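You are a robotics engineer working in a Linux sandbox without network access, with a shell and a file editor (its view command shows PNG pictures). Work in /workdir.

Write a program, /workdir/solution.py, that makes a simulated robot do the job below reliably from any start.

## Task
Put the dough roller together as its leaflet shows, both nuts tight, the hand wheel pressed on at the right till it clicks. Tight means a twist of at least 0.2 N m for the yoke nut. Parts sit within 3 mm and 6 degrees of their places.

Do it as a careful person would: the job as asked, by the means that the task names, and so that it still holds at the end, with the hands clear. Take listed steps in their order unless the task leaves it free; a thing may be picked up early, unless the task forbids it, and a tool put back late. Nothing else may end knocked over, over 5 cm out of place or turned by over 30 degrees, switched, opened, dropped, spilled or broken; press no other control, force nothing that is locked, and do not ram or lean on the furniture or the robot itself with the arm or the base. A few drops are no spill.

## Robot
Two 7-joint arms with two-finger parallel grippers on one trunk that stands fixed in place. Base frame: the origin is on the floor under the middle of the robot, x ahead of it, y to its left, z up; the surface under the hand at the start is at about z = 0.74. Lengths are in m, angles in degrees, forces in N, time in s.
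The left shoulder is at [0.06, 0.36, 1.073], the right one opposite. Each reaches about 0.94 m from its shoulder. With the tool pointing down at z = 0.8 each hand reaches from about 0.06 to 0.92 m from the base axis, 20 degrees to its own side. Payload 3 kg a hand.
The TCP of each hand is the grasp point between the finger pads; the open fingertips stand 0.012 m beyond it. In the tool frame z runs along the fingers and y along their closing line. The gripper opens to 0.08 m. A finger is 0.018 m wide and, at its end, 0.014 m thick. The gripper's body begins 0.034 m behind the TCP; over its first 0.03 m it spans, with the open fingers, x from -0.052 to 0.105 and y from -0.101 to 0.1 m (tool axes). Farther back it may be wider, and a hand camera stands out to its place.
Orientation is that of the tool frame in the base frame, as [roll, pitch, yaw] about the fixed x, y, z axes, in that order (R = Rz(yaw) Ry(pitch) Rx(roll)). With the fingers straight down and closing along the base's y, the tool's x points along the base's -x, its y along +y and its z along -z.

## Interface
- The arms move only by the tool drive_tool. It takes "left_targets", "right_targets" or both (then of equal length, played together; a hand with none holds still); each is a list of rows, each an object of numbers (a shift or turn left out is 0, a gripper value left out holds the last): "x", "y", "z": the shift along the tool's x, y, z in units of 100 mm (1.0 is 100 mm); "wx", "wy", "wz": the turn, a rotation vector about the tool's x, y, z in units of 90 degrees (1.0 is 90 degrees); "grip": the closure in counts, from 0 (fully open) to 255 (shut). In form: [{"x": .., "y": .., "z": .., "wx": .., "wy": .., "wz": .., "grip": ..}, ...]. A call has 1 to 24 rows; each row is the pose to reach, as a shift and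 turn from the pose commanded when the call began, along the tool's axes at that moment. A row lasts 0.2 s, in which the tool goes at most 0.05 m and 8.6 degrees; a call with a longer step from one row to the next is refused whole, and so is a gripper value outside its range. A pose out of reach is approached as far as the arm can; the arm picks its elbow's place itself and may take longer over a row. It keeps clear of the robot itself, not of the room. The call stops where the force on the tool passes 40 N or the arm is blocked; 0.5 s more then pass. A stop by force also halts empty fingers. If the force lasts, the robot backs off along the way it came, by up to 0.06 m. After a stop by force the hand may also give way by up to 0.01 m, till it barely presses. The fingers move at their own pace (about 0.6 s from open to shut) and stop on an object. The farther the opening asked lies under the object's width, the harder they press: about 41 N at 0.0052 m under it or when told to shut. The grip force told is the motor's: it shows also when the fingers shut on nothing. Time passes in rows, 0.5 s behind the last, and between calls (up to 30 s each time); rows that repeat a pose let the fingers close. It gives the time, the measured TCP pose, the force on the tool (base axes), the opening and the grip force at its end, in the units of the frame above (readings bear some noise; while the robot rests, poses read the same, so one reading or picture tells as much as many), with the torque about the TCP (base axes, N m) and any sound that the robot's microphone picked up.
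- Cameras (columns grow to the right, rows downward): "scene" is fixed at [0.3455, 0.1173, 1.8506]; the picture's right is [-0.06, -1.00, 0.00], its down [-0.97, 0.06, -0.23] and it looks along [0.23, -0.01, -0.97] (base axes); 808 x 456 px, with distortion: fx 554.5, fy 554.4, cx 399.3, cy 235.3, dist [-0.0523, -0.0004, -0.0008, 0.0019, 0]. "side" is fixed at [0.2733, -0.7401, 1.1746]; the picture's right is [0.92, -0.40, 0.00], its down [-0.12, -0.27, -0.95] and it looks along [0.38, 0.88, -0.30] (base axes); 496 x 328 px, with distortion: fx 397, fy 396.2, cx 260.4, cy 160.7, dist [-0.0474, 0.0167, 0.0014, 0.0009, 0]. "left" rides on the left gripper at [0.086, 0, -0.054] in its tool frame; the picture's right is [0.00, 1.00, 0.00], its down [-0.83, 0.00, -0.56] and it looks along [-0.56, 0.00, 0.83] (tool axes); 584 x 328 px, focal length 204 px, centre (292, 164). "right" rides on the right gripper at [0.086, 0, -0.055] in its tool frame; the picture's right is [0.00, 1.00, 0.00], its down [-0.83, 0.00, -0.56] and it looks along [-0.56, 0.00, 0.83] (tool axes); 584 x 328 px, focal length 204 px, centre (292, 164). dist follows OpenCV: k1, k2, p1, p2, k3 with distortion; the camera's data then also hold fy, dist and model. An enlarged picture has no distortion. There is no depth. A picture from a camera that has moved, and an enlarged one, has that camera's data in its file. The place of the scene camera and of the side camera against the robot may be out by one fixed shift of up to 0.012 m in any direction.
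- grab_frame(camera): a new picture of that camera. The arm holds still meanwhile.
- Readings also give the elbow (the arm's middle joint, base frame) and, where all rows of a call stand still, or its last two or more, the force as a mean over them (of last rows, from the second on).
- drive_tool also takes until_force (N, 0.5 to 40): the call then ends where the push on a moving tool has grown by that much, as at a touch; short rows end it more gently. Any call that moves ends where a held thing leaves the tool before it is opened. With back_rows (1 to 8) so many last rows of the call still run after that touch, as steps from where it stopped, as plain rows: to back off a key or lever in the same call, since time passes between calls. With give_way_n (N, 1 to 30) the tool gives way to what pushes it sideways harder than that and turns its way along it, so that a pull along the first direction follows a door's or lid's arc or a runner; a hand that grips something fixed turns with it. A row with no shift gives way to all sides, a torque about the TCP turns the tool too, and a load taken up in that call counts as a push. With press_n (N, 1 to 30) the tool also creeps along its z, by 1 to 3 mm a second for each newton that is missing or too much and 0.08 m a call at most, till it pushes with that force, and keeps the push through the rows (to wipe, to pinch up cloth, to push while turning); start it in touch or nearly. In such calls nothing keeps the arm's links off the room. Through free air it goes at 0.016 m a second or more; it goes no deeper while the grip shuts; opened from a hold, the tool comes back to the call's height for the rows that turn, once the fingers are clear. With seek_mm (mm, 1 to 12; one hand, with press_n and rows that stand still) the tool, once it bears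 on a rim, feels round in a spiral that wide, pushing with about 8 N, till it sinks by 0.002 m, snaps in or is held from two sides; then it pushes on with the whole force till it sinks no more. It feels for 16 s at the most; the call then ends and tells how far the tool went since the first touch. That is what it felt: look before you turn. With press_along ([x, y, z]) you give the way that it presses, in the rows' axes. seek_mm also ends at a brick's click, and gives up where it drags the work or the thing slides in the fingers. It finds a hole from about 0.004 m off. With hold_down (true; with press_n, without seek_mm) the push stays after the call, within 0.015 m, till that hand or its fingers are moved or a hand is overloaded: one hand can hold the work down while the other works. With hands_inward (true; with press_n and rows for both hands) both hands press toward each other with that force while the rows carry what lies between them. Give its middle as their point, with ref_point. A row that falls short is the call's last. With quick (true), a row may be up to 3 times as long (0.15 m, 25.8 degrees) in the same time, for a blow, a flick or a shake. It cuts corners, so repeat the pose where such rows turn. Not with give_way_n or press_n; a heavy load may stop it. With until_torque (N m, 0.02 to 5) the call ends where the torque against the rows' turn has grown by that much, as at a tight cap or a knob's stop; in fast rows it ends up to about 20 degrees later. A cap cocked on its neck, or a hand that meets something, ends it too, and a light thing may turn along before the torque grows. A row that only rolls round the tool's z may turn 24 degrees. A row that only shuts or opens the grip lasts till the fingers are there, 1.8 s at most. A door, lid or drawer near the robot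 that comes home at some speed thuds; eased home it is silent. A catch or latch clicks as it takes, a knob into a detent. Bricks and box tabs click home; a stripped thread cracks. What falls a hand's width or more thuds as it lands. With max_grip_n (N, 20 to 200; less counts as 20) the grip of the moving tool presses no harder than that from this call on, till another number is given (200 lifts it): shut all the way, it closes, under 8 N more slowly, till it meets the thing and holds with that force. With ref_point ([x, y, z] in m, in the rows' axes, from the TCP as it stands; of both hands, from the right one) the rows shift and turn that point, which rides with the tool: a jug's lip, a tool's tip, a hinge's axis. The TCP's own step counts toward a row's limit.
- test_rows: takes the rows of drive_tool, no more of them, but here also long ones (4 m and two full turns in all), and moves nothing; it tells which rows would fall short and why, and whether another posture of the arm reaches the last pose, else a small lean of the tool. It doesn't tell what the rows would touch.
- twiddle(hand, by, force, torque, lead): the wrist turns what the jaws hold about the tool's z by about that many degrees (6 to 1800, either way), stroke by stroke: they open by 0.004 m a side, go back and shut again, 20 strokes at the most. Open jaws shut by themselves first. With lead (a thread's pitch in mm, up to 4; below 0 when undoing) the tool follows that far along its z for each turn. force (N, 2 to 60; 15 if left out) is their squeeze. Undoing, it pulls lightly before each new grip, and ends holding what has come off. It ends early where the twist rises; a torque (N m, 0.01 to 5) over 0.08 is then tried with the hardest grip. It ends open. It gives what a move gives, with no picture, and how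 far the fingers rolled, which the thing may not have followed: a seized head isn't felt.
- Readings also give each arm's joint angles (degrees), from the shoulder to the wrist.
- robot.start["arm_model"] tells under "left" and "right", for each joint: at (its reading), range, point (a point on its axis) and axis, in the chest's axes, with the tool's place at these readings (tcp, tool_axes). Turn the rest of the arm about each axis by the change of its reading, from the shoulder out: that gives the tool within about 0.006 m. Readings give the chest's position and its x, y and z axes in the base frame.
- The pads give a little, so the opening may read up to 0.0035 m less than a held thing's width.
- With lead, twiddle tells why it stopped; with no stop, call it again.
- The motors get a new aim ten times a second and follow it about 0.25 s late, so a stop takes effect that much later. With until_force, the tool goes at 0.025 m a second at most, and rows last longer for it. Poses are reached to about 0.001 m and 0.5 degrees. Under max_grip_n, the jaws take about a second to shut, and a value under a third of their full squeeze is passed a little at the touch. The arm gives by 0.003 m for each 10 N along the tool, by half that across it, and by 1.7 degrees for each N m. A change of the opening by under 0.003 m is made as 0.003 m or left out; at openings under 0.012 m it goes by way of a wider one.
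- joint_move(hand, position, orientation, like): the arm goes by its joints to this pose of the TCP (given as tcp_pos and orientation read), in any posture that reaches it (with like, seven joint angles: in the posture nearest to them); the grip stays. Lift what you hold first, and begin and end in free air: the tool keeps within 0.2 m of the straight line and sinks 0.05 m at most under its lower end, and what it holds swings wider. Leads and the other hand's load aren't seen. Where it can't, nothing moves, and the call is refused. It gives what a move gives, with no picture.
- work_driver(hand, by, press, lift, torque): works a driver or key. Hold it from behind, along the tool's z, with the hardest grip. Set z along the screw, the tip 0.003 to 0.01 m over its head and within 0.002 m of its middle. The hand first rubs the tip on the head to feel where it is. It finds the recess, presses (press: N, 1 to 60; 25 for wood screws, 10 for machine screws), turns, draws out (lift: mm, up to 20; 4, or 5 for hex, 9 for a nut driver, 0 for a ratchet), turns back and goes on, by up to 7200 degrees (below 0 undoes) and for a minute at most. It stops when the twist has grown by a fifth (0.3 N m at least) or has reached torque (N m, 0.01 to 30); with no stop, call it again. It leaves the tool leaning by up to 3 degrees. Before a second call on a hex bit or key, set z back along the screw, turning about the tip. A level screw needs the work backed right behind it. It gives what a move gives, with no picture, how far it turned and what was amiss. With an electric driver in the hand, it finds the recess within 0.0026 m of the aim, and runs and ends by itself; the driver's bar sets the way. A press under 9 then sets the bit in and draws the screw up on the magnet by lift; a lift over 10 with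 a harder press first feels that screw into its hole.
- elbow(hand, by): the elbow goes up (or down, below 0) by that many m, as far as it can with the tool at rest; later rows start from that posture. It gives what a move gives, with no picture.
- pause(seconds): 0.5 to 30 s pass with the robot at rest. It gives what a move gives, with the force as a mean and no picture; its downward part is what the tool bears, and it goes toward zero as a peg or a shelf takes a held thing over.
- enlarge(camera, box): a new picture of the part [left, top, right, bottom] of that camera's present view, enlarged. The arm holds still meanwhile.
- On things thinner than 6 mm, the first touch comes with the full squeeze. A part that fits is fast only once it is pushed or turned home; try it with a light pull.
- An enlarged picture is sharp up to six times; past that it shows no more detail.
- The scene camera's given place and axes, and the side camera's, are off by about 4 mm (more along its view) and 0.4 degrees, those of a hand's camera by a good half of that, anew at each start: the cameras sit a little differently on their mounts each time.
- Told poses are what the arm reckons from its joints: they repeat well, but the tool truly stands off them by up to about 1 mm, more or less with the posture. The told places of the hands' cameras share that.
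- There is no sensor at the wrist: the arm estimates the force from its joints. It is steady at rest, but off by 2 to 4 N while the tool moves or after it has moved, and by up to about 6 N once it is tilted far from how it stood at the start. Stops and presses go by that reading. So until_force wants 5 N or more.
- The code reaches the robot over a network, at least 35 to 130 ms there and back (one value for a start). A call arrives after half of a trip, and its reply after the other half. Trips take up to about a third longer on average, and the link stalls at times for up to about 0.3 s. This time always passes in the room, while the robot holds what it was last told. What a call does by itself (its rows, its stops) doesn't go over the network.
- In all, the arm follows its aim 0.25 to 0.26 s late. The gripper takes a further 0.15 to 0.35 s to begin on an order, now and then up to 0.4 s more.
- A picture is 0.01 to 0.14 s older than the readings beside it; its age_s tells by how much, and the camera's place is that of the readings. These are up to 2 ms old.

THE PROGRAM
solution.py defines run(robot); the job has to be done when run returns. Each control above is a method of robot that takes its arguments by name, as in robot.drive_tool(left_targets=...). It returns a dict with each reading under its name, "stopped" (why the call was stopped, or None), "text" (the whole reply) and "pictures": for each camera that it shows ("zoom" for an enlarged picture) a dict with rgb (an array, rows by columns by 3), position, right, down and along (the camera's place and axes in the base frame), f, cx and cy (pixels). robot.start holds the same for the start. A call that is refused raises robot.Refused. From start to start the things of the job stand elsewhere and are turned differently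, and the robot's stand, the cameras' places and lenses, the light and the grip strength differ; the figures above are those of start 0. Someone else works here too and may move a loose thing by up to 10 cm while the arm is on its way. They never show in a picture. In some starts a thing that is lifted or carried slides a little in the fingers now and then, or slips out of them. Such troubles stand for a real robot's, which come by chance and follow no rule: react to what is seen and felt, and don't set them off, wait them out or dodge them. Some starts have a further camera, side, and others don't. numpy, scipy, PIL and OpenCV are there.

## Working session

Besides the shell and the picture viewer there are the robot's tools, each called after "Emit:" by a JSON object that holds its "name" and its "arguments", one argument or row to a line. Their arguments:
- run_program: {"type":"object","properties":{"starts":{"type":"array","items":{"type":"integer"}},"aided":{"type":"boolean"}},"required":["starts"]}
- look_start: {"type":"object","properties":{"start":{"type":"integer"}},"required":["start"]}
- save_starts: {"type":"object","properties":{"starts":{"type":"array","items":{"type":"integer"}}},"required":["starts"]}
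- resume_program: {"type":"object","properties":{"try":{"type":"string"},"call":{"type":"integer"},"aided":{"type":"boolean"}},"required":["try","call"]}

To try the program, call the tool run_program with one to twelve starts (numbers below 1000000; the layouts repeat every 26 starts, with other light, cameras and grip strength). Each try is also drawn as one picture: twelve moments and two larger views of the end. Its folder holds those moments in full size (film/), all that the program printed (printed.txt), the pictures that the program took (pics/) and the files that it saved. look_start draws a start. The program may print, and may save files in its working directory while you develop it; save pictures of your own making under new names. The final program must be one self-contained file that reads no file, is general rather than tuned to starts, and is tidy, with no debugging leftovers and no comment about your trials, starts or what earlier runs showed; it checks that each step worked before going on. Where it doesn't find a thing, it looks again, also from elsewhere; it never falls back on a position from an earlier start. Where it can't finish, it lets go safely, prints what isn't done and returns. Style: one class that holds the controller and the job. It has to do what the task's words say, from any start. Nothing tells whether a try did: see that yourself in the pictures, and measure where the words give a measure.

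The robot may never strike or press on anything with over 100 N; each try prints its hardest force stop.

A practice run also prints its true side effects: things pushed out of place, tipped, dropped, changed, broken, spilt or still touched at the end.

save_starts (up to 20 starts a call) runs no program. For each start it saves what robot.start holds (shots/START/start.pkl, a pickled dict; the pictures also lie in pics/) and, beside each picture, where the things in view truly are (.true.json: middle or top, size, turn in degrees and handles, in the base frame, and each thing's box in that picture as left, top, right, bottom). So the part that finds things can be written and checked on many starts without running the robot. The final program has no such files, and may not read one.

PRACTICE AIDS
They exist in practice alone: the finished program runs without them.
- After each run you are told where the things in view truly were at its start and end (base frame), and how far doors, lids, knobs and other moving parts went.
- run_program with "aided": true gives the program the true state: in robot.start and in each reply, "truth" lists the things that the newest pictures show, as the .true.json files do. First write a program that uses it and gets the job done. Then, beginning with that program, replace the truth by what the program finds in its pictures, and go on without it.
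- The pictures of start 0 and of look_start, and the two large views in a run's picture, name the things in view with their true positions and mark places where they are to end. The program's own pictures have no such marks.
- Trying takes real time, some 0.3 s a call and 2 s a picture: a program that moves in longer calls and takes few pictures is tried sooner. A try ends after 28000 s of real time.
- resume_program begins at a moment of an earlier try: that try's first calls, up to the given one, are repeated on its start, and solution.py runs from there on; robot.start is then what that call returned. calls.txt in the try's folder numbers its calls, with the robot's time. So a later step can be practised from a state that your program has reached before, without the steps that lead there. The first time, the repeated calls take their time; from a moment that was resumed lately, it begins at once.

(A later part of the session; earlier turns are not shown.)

View /workdir/v/m.png

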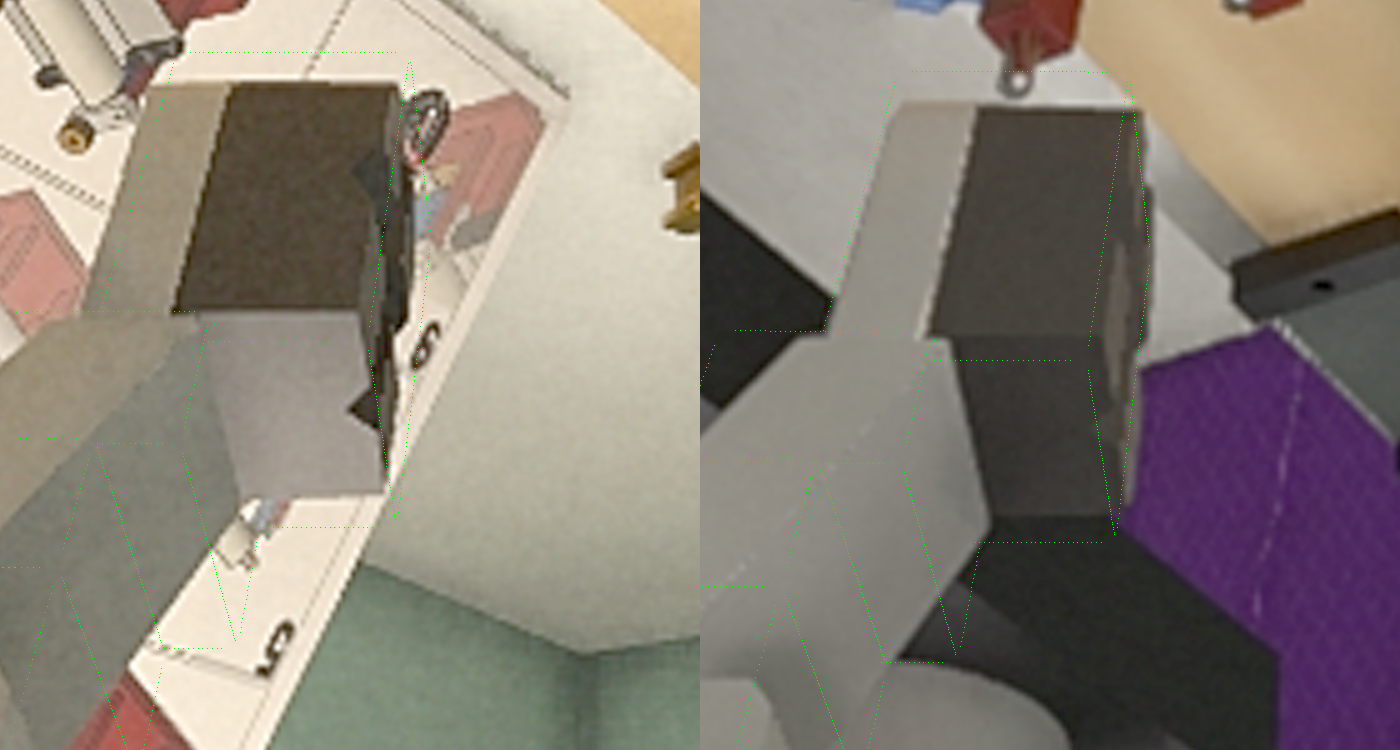

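```bash
cd /workdir; ls; wc -l src/*.py
```

```text
build.sh
cal_left0.pkl
cams.py
dev.py
devlog.py
ed.py
emu.py
ex1.py
ex2.py
ex3.py
ex4.py
exlib.py
g1.py
g1b.py
g2.py
geo.py
kin_test.py
mont.py
off.py
pics
pm.py
runs
shots
show.py
solution.py
src
start0
t1.py
t2.py
t3.py
t4.py
t5.py
t6.py
t7.py
t8.py
t_kin.py
t_v1.py
t_v2.py
tmp
v
x1.py
x2.py
x3.py
x4.py
x5.py
   76 src/a_geometry.py
  210 src/b_shapes.py
  182 src/c_vision.py
  127 src/d_parts.py
  222 src/e_space.py
  150 src/f1_robot.py
  125 src/f3_plan.py
   87 src/f4_work.py
 1179 total
```

```bash
cd /workdir; cat src/a_geometry.py src/b_shapes.py
```

```text
"""Assemble the dough roller as its leaflet shows.

Lengths are in mm and angles in degrees; poses are 4 x 4 matrices. Every part has an edge model
that is fitted to the hand cameras' pictures, and grasps are planned against a height map of what
stands on the table.
"""
from heapq import heappop, heappush
from itertools import chain, islice, product
from types import SimpleNamespace as Record

import cv2
import numpy as np
from scipy import fft
from scipy.ndimage import maximum_filter1d
from scipy.spatial.transform import Rotation

# ---------------------------------------------------------------------------------------- poses

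X, Y, Z = AXES = np.eye(3)
SAME = np.eye(4)
inv = np.linalg.inv
norm = np.linalg.norm


def pose(place=(0, 0, 0), axes=AXES):
    result = np.eye(4)
    result[:3, :3], result[:3, 3] = axes, place
    return result


def shift(x=0.0, y=0.0, z=0.0):
    return pose((x, y, z))


def turn(axis, angle):
    return pose(axes=cv2.Rodrigues(np.radians(angle) * np.asarray(axis, float))[0])


def motion(step):
    """The pose for a shift (first three values) and a rotation vector (last three)."""
    return pose(step[:3], turn(step[3:], 1.0)[:3, :3])


def step_of(move):
    return np.r_[move[:3, 3], Rotation.from_matrix(move[:3, :3]).as_rotvec(degrees=True)]


def gap(first, second):
    """Distance and angle between two poses."""
    step = step_of(inv(first) @ second)
    return norm(step[:3]), norm(step[3:])


def apply(where, points):
    return np.asarray(points, float) @ where[:3, :3].T + where[:3, 3]


def unit(vectors):
    return vectors / (norm(vectors, axis=-1, keepdims=True) + 1e-9)


def dot(first, second):
    return (first * second).sum(-1)


def heading(vector):
    return np.degrees(np.arctan2(vector[1], vector[0]))


def wrap(angle):
    return (angle + 180) % 360 - 180


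DOWN = turn(Y, 180)


# --------------------------------------------------------------------------------------- shapes
# A shape has edges (rows of point and direction), boxes (two corners) and rods (start, axis,
# radius, length). Boxes and rods hide edges and stand in the hand's way.

def line(start, end, spacing=1.5):
    start, end = np.array(start, float), np.array(end, float)
    length = norm(end - start)
    count = max(2, round(length / spacing))
    along = 0.7 + (length - 1.4) * (np.arange(count) + 0.5) / count
    direction = (end - start) / length
    return np.c_[start + along[:, None] * direction, np.tile(direction, (count, 1))]


def arc(centre, axis, radius, first=0, last=360, spacing=1.5):
    count = max(6, round(np.radians(last - first) * radius / spacing))
    angle = np.radians(first + (np.arange(count) + 0.5) / count * (last - first))[:, None]
    u, v = AXES[(axis + 1) % 3], AXES[(axis + 2) % 3]
    return np.c_[centre + radius * (np.cos(angle) * u + np.sin(angle) * v),
                 np.cos(angle) * v - np.sin(angle) * u]


def corners(box):
    return np.array(list(product(*zip(*box))), float)


def outline(box, spacing=1.5):
    points = corners(box)
    return np.vstack([line(points[i], points[i | bit], spacing)
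                      for i in range(8) for bit in (1, 2, 4) if not i & bit])


def shape(edges=(), boxes=(), rods=(), outlined=None):
    """The first `outlined` rods (all if None) also show their silhouettes."""
    boxes = np.sort(np.array(boxes, float).reshape(-1, 2, 3), axis=1)
    rods = [(np.array(start, float), *rest) for start, *rest in rods]
    ends = [corners(box) for box in boxes]
    for start, axis, radius, length in rods:
        across = radius * (1 - AXES[axis])
        ends.append(np.array([start - across, start + across + length * AXES[axis]]))
    ends = np.vstack(ends)
    bounds = np.array([ends.min(0), ends.max(0)])
    return Record(edges=np.vstack([np.empty((0, 6)), *edges]), boxes=boxes, rods=rods,
                  outlined=rods[:outlined], bounds=bounds, radius=norm(ends, axis=1).max())


SIGNS = list(product((-1, 1), repeat=2))
SLOT_X, SLOT_Z = 75.0, 44.7
PIN_Y, PILLAR_Z, PIN_Z, STUD_Z = 19.2, 110.6, 122.0, 132.0
POST_X, POST_Y, POST_Z, POST_PIN_Z = 52.0, 48.0, 77.7, 89.0
BEARING_H, SPACER_H, YOKE_H, NUT_H, CHUTE_H = 22.0, 36.6, 12.0, 14.0, 14.0
STUB_START, STUB_END, HUB_X, RIM_X = 90.0, 108.0, -11.8, 7.5
BOARD_SIZE = np.array([760.0, 340.0, 12.0])


def frame_shape():
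    """Origin under the base; the studs are at the back (+y) and the wheel goes to the right (+x)."""
    boxes = [[(-94.6, -74.4, 1.5), (94.6, 74.4, 14)]]
    edges, rods = [outline(boxes[0], 4)], []
    for i, j in SIGNS:
        pillar = [(i * 69, j * 12.5, 14), (i * 81, j * 26, PILLAR_Z)]
        post = [(i * 46.2, j * 32.2, 14), (i * 57.7, j * 63.7, POST_Z)]
        boxes += [pillar, post, [(i * 69, 0, 14), (i * 81, j * 12.5, SLOT_Z)]]
        upright = outline(pillar, 2.5)
        edges += [upright[(abs(upright[:, 1]) > 13) | (upright[:, 2] > SLOT_Z)], outline(post, 2.5),
                  line((i * (SLOT_X + 6 * j), -12.5, SLOT_Z), (i * (SLOT_X + 6 * j), 12.5, SLOT_Z))]
        for foot, top in (((i * SLOT_X, j * PIN_Y, PILLAR_Z), STUD_Z if j > 0 else PIN_Z),
                          ((i * POST_X, j * POST_Y, POST_Z), POST_PIN_Z)):
            rods.append((foot, 2, 3.0, top - foot[2] - 1))
            edges.append(arc((*foot[:2], top), 2, 2.0))
    return shape(edges, boxes, rods)


def block_shape(height, grooved):
    """An H-shaped block that slides between two pillars, with grooves in the given end faces."""
    top, groove = height / 2, 6.2
    floor = -top + groove * (-1 in grooved)
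    boxes, edges = [[(-6.9, -11.7, floor), (6.9, 11.7, top - groove)]], []
    for i, j in SIGNS:
        boxes += [[(i * 6.9, j * groove, -top), (i * 11.85, j * 16.9, top)],
                  [(0, j * groove, -top), (i * 6.9, j * 11.7, top)],
                  [(i * 6.9, 0, floor), (i * 11.85, j * groove, top - groove)]]
        path = [(0, 11.7), (6.9, 11.7), (6.9, 16.9), (11.85, 16.9)]
        edges += [line((i * x, j * y, -top), (i * x, j * y, top)) for x, y in path[1:]]
        for end in (-1, 1):
            rim = path + ([(11.85, groove), (0, groove)] if end in grooved else [(11.85, 0)])
            points = [(i * x, j * y, end * top) for x, y in rim]
            edges += [line(a, b) for a, b in zip(points, points[1:])]
    for i, end in product((-1, 1), grooved):
        edges.append(arc((i * 11.85, 0, end * (top + 0.3)), 0, groove + 0.1, 95 + 90 * end, 265 + 90 * end))
    return shape(edges, boxes)


def roller_shape(stub):
    rods = [((-62, 0, 0), 0, 18.0, 124), ((-90, 0, 0), 0, 6.0, 28), ((62, 0, 0), 0, 6.0, 28)]
    edges = [arc((i * x, 0, 0), 0, radius) for i in (-1, 1) for x, radius in ((62, 17.8), (89.6, 5.8))]
    if stub:
        rods.append(((STUB_START, 0, 0), 0, 4.9, STUB_END - STUB_START))
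        edges.append(arc((STUB_END - 0.5, 0, 0), 0, 4.6))
    return shape(edges, rods=rods)


def yoke_shape():
    box = [(-9.7, -30, -YOKE_H / 2), (9.7, 30, YOKE_H / 2)]
    holes = [arc((0, j * PIN_Y, k * YOKE_H / 2), 2, 3.65, spacing=0.8) for j, k in SIGNS]
    return shape([outline(box), *holes], [box])


def nut_shape():
    edges = [arc((0, 0, k * z), 2, radius, spacing=spacing) for k in (-1, 1)
             for z, radius, spacing in ((7, 13.25, 1.2), (7, 4.1, 0.8), (6, 14.0, 2.0))]
    return shape(edges, rods=[((0, 0, -6), 2, 14.0, 12), ((0, 0, -7), 2, 13.2, NUT_H)], outlined=1)


def chute_shape():
    low, plate = -CHUTE_H / 2, 2.8 - CHUTE_H / 2
    boxes, edges = [[(-45.1, -27.9, low), (45.1, 27.9, plate)]], []
    for i in (-1, 1):
        boxes.append([(i * 45.1, -27.9, low), (i * 59, 27.9, -low)])
        edges += [outline(boxes[-1], 2), line((i * 45.1, -27.9, plate), (i * 45.1, 27.9, plate), 2),
                  line((-45.1, i * 27.9, plate), (45.1, i * 27.9, plate), 2),
                  *(arc((i * POST_X, 0, z), 2, 3.7, spacing=1.0) for z in (low, -low))]
    return shape(edges, boxes)


def wheel_shape():
    """Axis along x, the handle on the +x side at +y. A ring of short rods stands for the rim."""
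    rods = [((HUB_X, 0, 0), 0, 12.0, RIM_X - HUB_X), ((13, 35, 0), 0, 5.5, 15), ((RIM_X, 35, 0), 0, 4.0, 23.5)]
    rods += [((-RIM_X, 36 * np.cos(a), 36 * np.sin(a)), 0, 3.6, 15) for a in np.radians(range(0, 360, 9))]
    edges = [arc((x, 0, 0), 0, radius) for x in (HUB_X, RIM_X) for radius in (12.0, 5.45)]
    edges += [arc((i * x, 0, 0), 0, radius, spacing=2.5)
              for i in (-1, 1) for x, radius in ((5.5, 40.0), (7.55, 38.0), (7.55, 32.0))]
    return shape([*edges, arc((31, 35, 0), 0, 4.0)], rods=rods, outlined=2)


def board_shape():
    """Origin in the middle of the top; +y is the back. Chocks and a cradle hold rollers and wheel."""
    top = [(*-BOARD_SIZE[:2] / 2, -BOARD_SIZE[2]), (*BOARD_SIZE[:2] / 2, 0)]
    chocks = [[(-275 + i * 44, y + j * 13, 0), (-275 + i * 57, y + j * 22, 8)] for y in (50, 120) for i, j in SIGNS]
    cradle = [[(336 + i * 8, 64, 0), (336 + i * 16, 138, 23)] for i in (-1, 1)]
    cradle += [[(320, 101 + j * 27, 0), (352, 101 + j * 37, 23)] for j in (-1, 1)]
    edges = outline(top, 10)
    return shape([edges[edges[:, 2] == 0]], [top, *chocks, *cradle])


def leaflet_shape(margin=0.0):
    """A leaning sheet with the origin in the middle of its foot; steps stand for it as an obstacle."""
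    points = [(-210, 0, 0), (210, 0, 0), (210, 193, 265), (-210, 193, 265)]
    steps = [[(-212 - margin, 193 * k / 16, 0), (212 + margin, 200 + margin, 265 * (k + 1) / 16)] for k in range(16)]
    return shape([line(a, b, 8) for a, b in zip(points, points[1:] + points[:1])], steps)


def finger_shape(width):
    """Both fingers in the tool frame, at the given opening."""
    slices = ((9, 0, 14, -7, 12), (10, 8, 19, -13, -6), (10.5, 12, 23.5, -19, -13), (10.5, 12, 26.5, -34, -19))
    return shape(boxes=[[(-x, j * (width / 2 + near), low), (x, j * (width / 2 + far), high)]
                        for j in (-1, 1) for x, near, far, low, high in slices])


# The gripper's body, the block on its back, its camera with the bracket, and the wrist.
PALM = shape(boxes=[[(-21, -101, -60), (21, 101, -35)], [(-29, -101, -150), (29, 101, -60)],
                    [(-51, -21, -86), (-27, 21, -49)], [(76, -13, -84), (101, 13, -49)],
                    [(101, -13, -84), (111, 13, -57)], [(28, -6, -104), (80, 6, -68)],
                    [(-46, -46, -210), (46, 46, -105)]])
HOUSING = shape(boxes=PALM.boxes[:2])


def hidden(body, points, eye):
    """Which points the body hides from the eye, all in the body's own frame."""
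    rays = eye - points + 1e-9
    low = (body.boxes[:, 0, None] + 0.15 - points) / rays
    high = (body.boxes[:, 1, None] - 0.15 - points) / rays
    enter, leave = np.minimum(low, high).max(2), np.maximum(low, high).min(2)
    result = ((enter < leave) & (leave > 0) & (enter < 1)).any(0)
    for start, axis, radius, length in body.rods:
        offset, across = points - start, 1 - AXES[axis]
        a, b = rays ** 2 @ across, (offset * rays) @ across
        spread = b * b - a * (offset ** 2 @ across - (radius - 0.15) ** 2)
        root = np.sqrt(np.maximum(spread, 0))
        ends = (np.array([[0.15], [length - 0.15]]) - offset[:, axis]) / rays[:, axis]
        enter, leave = np.maximum((-b - root) / a, ends.min(0)), np.minimum((root - b) / a, ends.max(0))
        result |= (enter < leave) & (leave > 0) & (enter < 1)
    return result


def touches(body, points, margin):
    """Whether any of the points, in the body's own frame, lies in it or this close to it."""
    points = points[((points > body.bounds[0] - margin) & (points < body.bounds[1] + margin)).all(1)]
    hits = [((points > low - margin) & (points < high + margin)).all(1) for low, high in body.boxes]
    for start, axis, radius, length in body.rods:
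        offset = points - start
        hits.append((offset ** 2 @ (1 - AXES[axis]) < (radius + margin) ** 2)
                    & (abs(offset[:, axis] - length / 2) < length / 2 + margin))
    return np.any(hits)


def seen_edges(body, eye):
    """The edges and silhouettes that show from the eye, in the body's own frame."""
    edges = [body.edges]
    for start, axis, radius, length in body.outlined:
        toward = (eye - start) * (1 - AXES[axis])
        distance = max(norm(toward), radius)
        toward, ratio = toward / distance, radius / distance
        aside = np.cross(AXES[axis], toward) * np.sqrt(1 - ratio ** 2)
        for side in (-1, 1):
            foot = start + radius * (ratio * toward + side * aside)
            edges.append(line(foot, foot + length * AXES[axis], 1.5 + length / 100))
    edges = np.vstack(edges)
    return edges[~hidden(body, edges[:, :3], eye)]
```

```bash
cd /workdir; cat src/c_vision.py src/d_parts.py
```

```text
# --------------------------------------------------------------------------------------- vision

def view_of(data):
    left, _, right = np.linalg.svd(np.array([data["right"], data["down"], data["along"]]).T)
    return pose(np.array(data["position"]) * 1000, left @ right)


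def picture_of(data, trim=SAME, fingers=()):
    """A picture with its camera; `trim` corrects the camera's pose, `fingers` are in the way."""
    return Record(rgb=data["rgb"], view=view_of(data) @ trim, f=data["f"], fingers=fingers,
                  centre=np.array([data["cx"], data["cy"]]) - 0.5, slopes=slopes(data["rgb"]))


def project(picture, points):
    """Pixels and depths of points in the base frame."""
    local = (np.asarray(points, float) - picture.view[:3, 3]) @ picture.view[:3, :3]
    depth = np.maximum(local[..., 2], 1.0)
    return local[..., :2] / depth[..., None] * picture.f + picture.centre, depth


def on_level(picture, pixel, level):
    """Where the ray through a pixel meets a level plane."""
    ray = picture.view[:3, :3] @ np.r_[(np.asarray(pixel) - picture.centre) / picture.f, 1]
    return picture.view[:3, 3] + ray * (level - picture.view[2, 3]) / min(ray[2], -1e-3)


def inside(picture, pixels, margin=3):
    return ((pixels > margin) & (pixels < np.array(picture.rgb.shape[1::-1]) - 1 - margin)).all(-1)


def slopes(rgb):
    """Colour gradients, with dark regions brightened."""
    image = cv2.GaussianBlur(16 * np.sqrt(rgb.astype(np.float32) + 8), (0, 0), 0.9)
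    return cv2.Sobel(image, -1, 1, 0) / 8, cv2.Sobel(image, -1, 0, 1) / 8


def firmness(slope):
    """From 0 for noise and soft shadows to 1 for a clear edge."""
    return slope ** 2 / (slope ** 2 + 16)


def edge_field(rgb):
    """Per pixel a complex number: the edge's firmness and twice its normal's angle."""
    across, down = slopes(rgb)
    field = ((across + 1j * down) ** 2).sum(2)
    return (field * firmness(np.sqrt(abs(field))) / (abs(field) + 1e-6)).astype(np.complex64)


def edge_pixels(picture, body, where, others=()):
    """The points, pixels, depths and pixel normals of a body's edges as a picture shows them."""
    eye = picture.view[:3, 3]
    edges = seen_edges(body, apply(inv(where), eye))
    points = apply(where, edges[:, :3])
    pixels, depth = project(picture, points)
    along = project(picture, points + edges[:, 3:] @ where[:3, :3].T * 0.1)[0] - pixels
    length = norm(along, axis=1)
    keep = length * depth > 0.025 * picture.f
    for other, place in others:
        back = inv(place)
        keep[keep] = ~hidden(other, apply(back, points[keep]), apply(back, eye))
    return points[keep], pixels[keep], depth[keep], along[keep, ::-1] * (-1, 1) / length[keep, None]


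def probe(picture, body, where, others, reach):
    """Search across each edge of the body, `reach` mm either way, for edges in the picture."""
    points, pixels, depth, normals = edge_pixels(picture, body, where, [*others, *picture.fingers])
    keep = inside(picture, pixels)
    if keep.sum() < 8:
        return None
    points, pixels, depth, normals = points[keep], pixels[keep], depth[keep], normals[keep]
    grain = np.median(depth) / picture.f
    span = int(np.clip(reach / grain, 3, 30))
    offsets = np.arange(-span, span + 1.0)
    spots = (pixels[:, None] + normals[:, None] * offsets[:, None]).astype(np.float32)
    across, down = (cv2.remap(slope, spots, None, cv2.INTER_LINEAR) for slope in picture.slopes)
    nx, ny = normals[:, 0, None, None], normals[:, 1, None, None]
    slope = np.maximum(norm(across * nx + down * ny, axis=2) - 1.5 * norm(across * ny - down * nx, axis=2), 0)
    before, middle, after = slope[:, :-2], slope[:, 1:-1], slope[:, 2:]
    peak = (middle >= before) & (middle > after)
    fine = np.where(peak, 0.5 * (after - before) / np.maximum(2 * middle - before - after, 1e-6), 0)
    return Record(points=points, depth=depth, normals=normals, pixels=pixels, grain=grain,
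                  offsets=(offsets[1:-1] + fine) * depth[:, None] / picture.f,
                  weights=peak * firmness(middle))


def support(pictures, body, where, others=()):
    """The share of the body's visible edges that the pictures confirm."""
    marks = []
    for picture in pictures:
        found = probe(picture, body, where, others, 1.5)
        if found:
            leeway = max(0.35, 0.9 * found.grain)
            marks.append((found.weights * np.exp(-0.5 * (found.offsets / leeway) ** 2)).max(1))
    marks = np.concatenate([[], *marks])
    return marks.sum() / max(len(marks), 30)


def edge_rows(picture, found, where):
    """How the edges move in the picture with the body (six columns) and with the camera (six)."""
    slant = ((found.pixels - picture.centre) * found.normals).sum(1) / picture.f
    local = np.c_[found.normals, -slant]
    world = local @ picture.view[:3, :3].T
    arms = apply(inv(picture.view), found.points)
    return np.c_[world, np.radians(np.cross(found.points - where[:3, 3], world)),
                 -local, -np.radians(np.cross(arms, local))]


def fit(pictures, body, where, slack, others=(), reaches=(3, 1.5, 0.8), axes=AXES, camera_slack=0.0):
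    """Move a body till its edges lie on those in the pictures.

    `slack` tells how far it may shift along and turn about `axes`. With `camera_slack` the camera
    may move on its mount too, and the pictures' views are corrected.
    """
    spread = np.zeros((12, 12))
    spread[:3, :3], spread[3:6, 3:6] = axes * slack[:3], axes * slack[3:]
    spread[6:, 6:] = np.diag(np.ones(6) * camera_slack)
    moved = np.zeros(12)
    for reach in reaches:
        probes = [(picture, probe(picture, body, where, others, reach)) for picture in pictures]
        probes = [(edge_rows(picture, found, where) @ spread, found) for picture, found in probes if found]
        step = np.zeros(12)
        for share in np.geomspace(0.5, 0.17, 7):
            normal, pull = np.eye(12), -moved
            for rows, found in probes:
                width = max(share * reach, 0.7 * found.grain, 0.15)
                near = found.weights * np.exp(-0.5 * ((found.offsets - (rows @ step)[:, None]) / width) ** 2)
                total = near.sum(1)
                weight = total / (total + 0.15) / (0.5 + 1.5 * found.grain) ** 2
                normal = normal + rows.T @ (rows * weight[:, None])
                pull = pull + rows.T @ (weight * (near * found.offsets).sum(1) / (total + 1e-9))
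            step = np.linalg.solve(normal, pull)
        moved = moved + step
        step = spread @ step
        where = pose(where[:3, 3] + step[:3], turn(step[3:6], 1.0)[:3, :3] @ where[:3, :3])
        for picture in pictures if np.any(camera_slack) else ():
            picture.view = picture.view @ motion(step[6:])
    return where


def scan(picture, body, guesses, reach, grain, count=4):
    """Slide each guessed pose up to `reach` mm over the picture; give the best poses."""
    middle, depth = project(picture, guesses[0][:3, 3])
    scale = min(1.0, depth / picture.f / grain)
    per_mm = picture.f * scale / depth
    span = int(reach * per_mm) + 1
    size = fft.next_fast_len(int(2.5 * body.radius * per_mm) + 2 * span + 8)
    small = cv2.resize(picture.rgb, None, fx=scale, fy=scale, interpolation=cv2.INTER_AREA)
    corner = np.round(middle * scale - size / 2)
    patch = cv2.warpAffine(small, np.c_[np.eye(2), -corner], (size, size), borderMode=cv2.BORDER_REPLICATE)
    field = edge_field(patch)
    spectrum = fft.fft2(field)
    results = []
    for guess in guesses:
        _, pixels, _, normals = edge_pixels(picture, body, guess)
        cells = np.round((pixels + 0.5) * scale - 0.5 - corner).astype(int) % size
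        template = np.zeros((size, size), np.complex64)
        template[cells[:, 1], cells[:, 0]] = (normals @ (1, 1j)) ** 2
        match = fft.ifft2(spectrum * fft.fft2(template).conj()).real
        match = np.roll(match, span, (0, 1))[:2 * span + 1, :2 * span + 1]
        row, column = np.unravel_index(match.argmax(), match.shape)
        pixel = project(picture, guess[:3, 3])[0] + (np.array([column, row]) - span) / scale
        results.append((match.max() / (np.count_nonzero(template) + 20),
                        pose(on_level(picture, pixel, guess[2, 3]), guess[:3, :3])))
    results.sort(key=lambda result: -result[0])
    best = []
    for _, where in results:
        if all(gap(where, other)[0] > 3 * grain or gap(where, other)[1] > 17 for other in best):
            best.append(where)
            if len(best) == count:
                break
    return best


def refit(pictures, what, guesses, slack, others=(), reaches=(3, 1.5, 0.8)):
    """Fit a kind of part from each guess, with slack in its own axes; give the best support and pose."""
    slack = np.array(slack, float)
    if what.spin is not None:
        slack[3:] *= 1 - what.spin
    poses = [fit(pictures, what.shape, guess, slack, others, reaches, guess[:3, :3]) for guess in guesses]
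    return max(((support(pictures, what.shape, where, others), where) for where in poses), key=lambda pair: pair[0])


# ---------------------------------------------------------------------------------------- parts
# A grasp is the tool's pose in the part's frame, the width between the pads, a cost, and whether
# the part can be fitted with it or only be moved about.

def pinches(width, closing, leans, backs=(0,), places=(SAME,), cost=0.0, fits=True):
    """Grasps that close along the part's x or y, leaning about that line, either way round."""
    across = turn(Z, 90) if closing is X else SAME
    return [(place @ across @ turn(Y, lean) @ shift(z=back) @ turn(Z, flip) @ DOWN, width, cost + 0.15 * rank, fits)
            for place in places for lean in leans for rank, back in enumerate(backs) for flip in (0, 180)]


def block_grasps(height):
    rise = height / 2 - 9
    around = np.arange(-180, 180, 7.5)
    return [*pinches(24, X, np.arange(-30, 31, 7.5), (9,), [shift(z=rise)]),
            *pinches(24, X, np.arange(150, 211, 7.5), (9,), [shift(z=-rise)]),
            *pinches(24, X, around, (5, 9), cost=0.5), *pinches(34, Y, around, (5, 9), cost=0.5, fits=False)]


def roller_grasps():
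    return [grasp for x in (0, -12, 12, -24, 24) for grasp in pinches(
        36, Y, (0, -10, 10, -20, 20, -27, 27, -33, 33), (2,), [shift(x) @ roll for roll in ROLLS], abs(x) / 12)]


def yoke_grasps():
    faces = [SAME, turn(Y, 180)]
    return [*pinches(60, Y, np.arange(-60, 61, 7.5), (8, 10, 12), faces), *pinches(20, X, LEANS, (8, 10), faces, 0.5)]


def nut_grasps():
    """Only an upright hand can spin a nut."""
    sides = [turn(Z, angle) for angle in range(0, 180, 20)]
    return [*pinches(28, Y, (0,), (8, 10), sides), *pinches(28, Y, (-12, 12, -24, 24), (8, 10), sides, fits=False)]


def chute_grasps():
    return [*pinches(14, X, LEANS, (9.3, 11, 12.5), [shift(x, y) for x in (-52, 52) for y in (0, -9, 9, -16, 16)]),
            *pinches(56, Y, LEANS, (7.5, 10), [shift(x) for x in (-50, 50)], 0.5, fits=False)]


def wheel_grasps():
    """By the handle, or by the faces of the rim with the fingers pointing at the hub or past it."""
    return [*pinches(11, Y, range(-40, 41, 8), (5, 8), [shift(22, 35) @ turn(X, roll) for roll in range(-45, 46, 15)]),
            *pinches(15, X, range(-50, 51, 10), (3,), [turn(X, a) @ shift(z=37) for a in range(0, 360, 10)])]


def kind(name, body, seats=(), grasps=(), alike=(SAME,), rests=(SAME,), tilts=((SAME, 0),), entry=0.0, spin=None, fall=0):
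    """What is known of a kind of part.

    seats: its places on the frame. alike: turns with which it fits there as well. rests: the ways
    in which it can lie, the right way up first. entry: how far from its seat it meets its guides.
    spin: the axis about which it is round. fall: how far it may slide down its guides by itself.
    """
    grasps = Record(**dict(zip(("tools", "widths", "costs", "fits"), map(np.array, zip(*grasps)))))
    return Record(name=name, shape=body, seats=seats, grasps=grasps, alike=alike, rests=rests, tilts=tilts,
                  entry=entry, spin=spin, fall=fall)


def both_sides(y, z):
    return [shift(x, y, z) for x in (-SLOT_X, SLOT_X)]


LEANS = (0, -8, 8, -16, 16, -24, 24, -32, 32)
HALF_TURN = [SAME, turn(Z, 180)]
ANY_HALF_TURN = [*HALF_TURN, turn(X, 180), turn(Y, 180)]
ROLLS = [turn(X, roll) for roll in (0, -6, 6, -12, 12, -18, 18)]
FACES = [SAME, turn(X, 180), turn(Y, 90), turn(Y, -90), turn(X, 90), turn(X, -90)]
TIPPING = [(SAME, 0), *((turn(axis, angle), abs(angle) / 6) for axis in (X, Y) for angle in (-15, -7.5, 7.5, 15))]
ROLLING = [(roll, 0) for roll in ROLLS]
DRIVE_Z = SLOT_Z + BEARING_H
PRESSURE_Z = DRIVE_Z + SPACER_H

BOARD = kind("board", board_shape())
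LEAFLET_ZONE = leaflet_shape(80)
FRAME = kind("frame", frame_shape())
BEARING = kind("bearing", block_shape(BEARING_H, (1,)), both_sides(0, SLOT_Z + BEARING_H / 2),
               block_grasps(BEARING_H), HALF_TURN, FACES, TIPPING, PILLAR_Z - SLOT_Z, fall=42)
DRIVE = kind("drive roller", roller_shape(True), [shift(z=DRIVE_Z)], roller_grasps(), ROLLS,
             tilts=ROLLING, entry=PILLAR_Z - DRIVE_Z + 6, spin=X, fall=4)
SPACER = kind("spacer", block_shape(SPACER_H, (-1, 1)), both_sides(0, DRIVE_Z + SPACER_H / 2),
              block_grasps(SPACER_H), ANY_HALF_TURN, FACES, TIPPING, PILLAR_Z - DRIVE_Z, fall=12)
PRESSURE = kind("pressure roller", roller_shape(False), [shift(z=PRESSURE_Z)], roller_grasps(),
                [roll @ flip for roll in ROLLS for flip in HALF_TURN], tilts=ROLLING, entry=18, spin=X)
YOKE = kind("yoke", yoke_shape(), both_sides(0, PILLAR_Z + YOKE_H / 2), yoke_grasps(), ANY_HALF_TURN,
            FACES[:4], TIPPING, STUD_Z - PILLAR_Z)
NUT = kind("nut", nut_shape(), both_sides(PIN_Y, PILLAR_Z + YOKE_H + NUT_H / 2), nut_grasps(),
           [turn(Z, angle) for angle in range(0, 360, 20)], entry=STUD_Z - PILLAR_Z - YOKE_H, spin=Z)
CHUTE = kind("chute", chute_shape(), [shift(0, y, POST_Z + CHUTE_H / 2) for y in (-POST_Y, POST_Y)],
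             chute_grasps(), HALF_TURN, entry=POST_PIN_Z - POST_Z, fall=3)
WHEEL = kind("hand wheel", wheel_shape(), [shift(STUB_START - HUB_X, 0, DRIVE_Z)], wheel_grasps(),
             [turn(X, angle) for angle in range(-210, 31, 5)], entry=STUB_END - STUB_START)
STEPS = [BEARING, DRIVE, SPACER, PRESSURE, YOKE, NUT, CHUTE, WHEEL]


def part(what, where):
    """A part on the table; `seat` is its pose on the frame once it is there."""
    return Record(kind=what, where=where, seat=None)


def height_range(body, where):
    """The lowest and highest z of a body."""
    heights = [apply(where, corners(box))[:, 2] for box in body.boxes]
    for start, axis, radius, length in body.rods:
        ends = apply(where, [start, start + length * AXES[axis]])[:, 2]
        swell = radius * np.sqrt(max(0, 1 - where[2, axis] ** 2))
        heights += [ends - swell, ends + swell]
    heights = np.concatenate(heights)
    return heights.min(), heights.max()


def resting(body, axes, place, level):
    """The pose with these axes at this place that just touches a level surface."""
    where = pose((*place[:2], 0), axes[:3, :3])
    return shift(z=level - height_range(body, where)[0]) @ where


def misturn(what, where):
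    """The angle by which a part lying so has to be tipped to be the right way up."""
    return np.degrees(np.arccos(np.clip(max((where @ alike)[2, 2] for alike in what.alike), -1, 1)))


def settled(what, where, level):
    """How a part that is let go in this pose comes to lie on a level surface."""
    rest = max(what.rests, key=lambda rest: rest[2, :3] @ where[2, :3])
    return resting(what.shape, turn(Z, heading((where @ inv(rest))[:2, 0])) @ rest, where[:2, 3], level)
```

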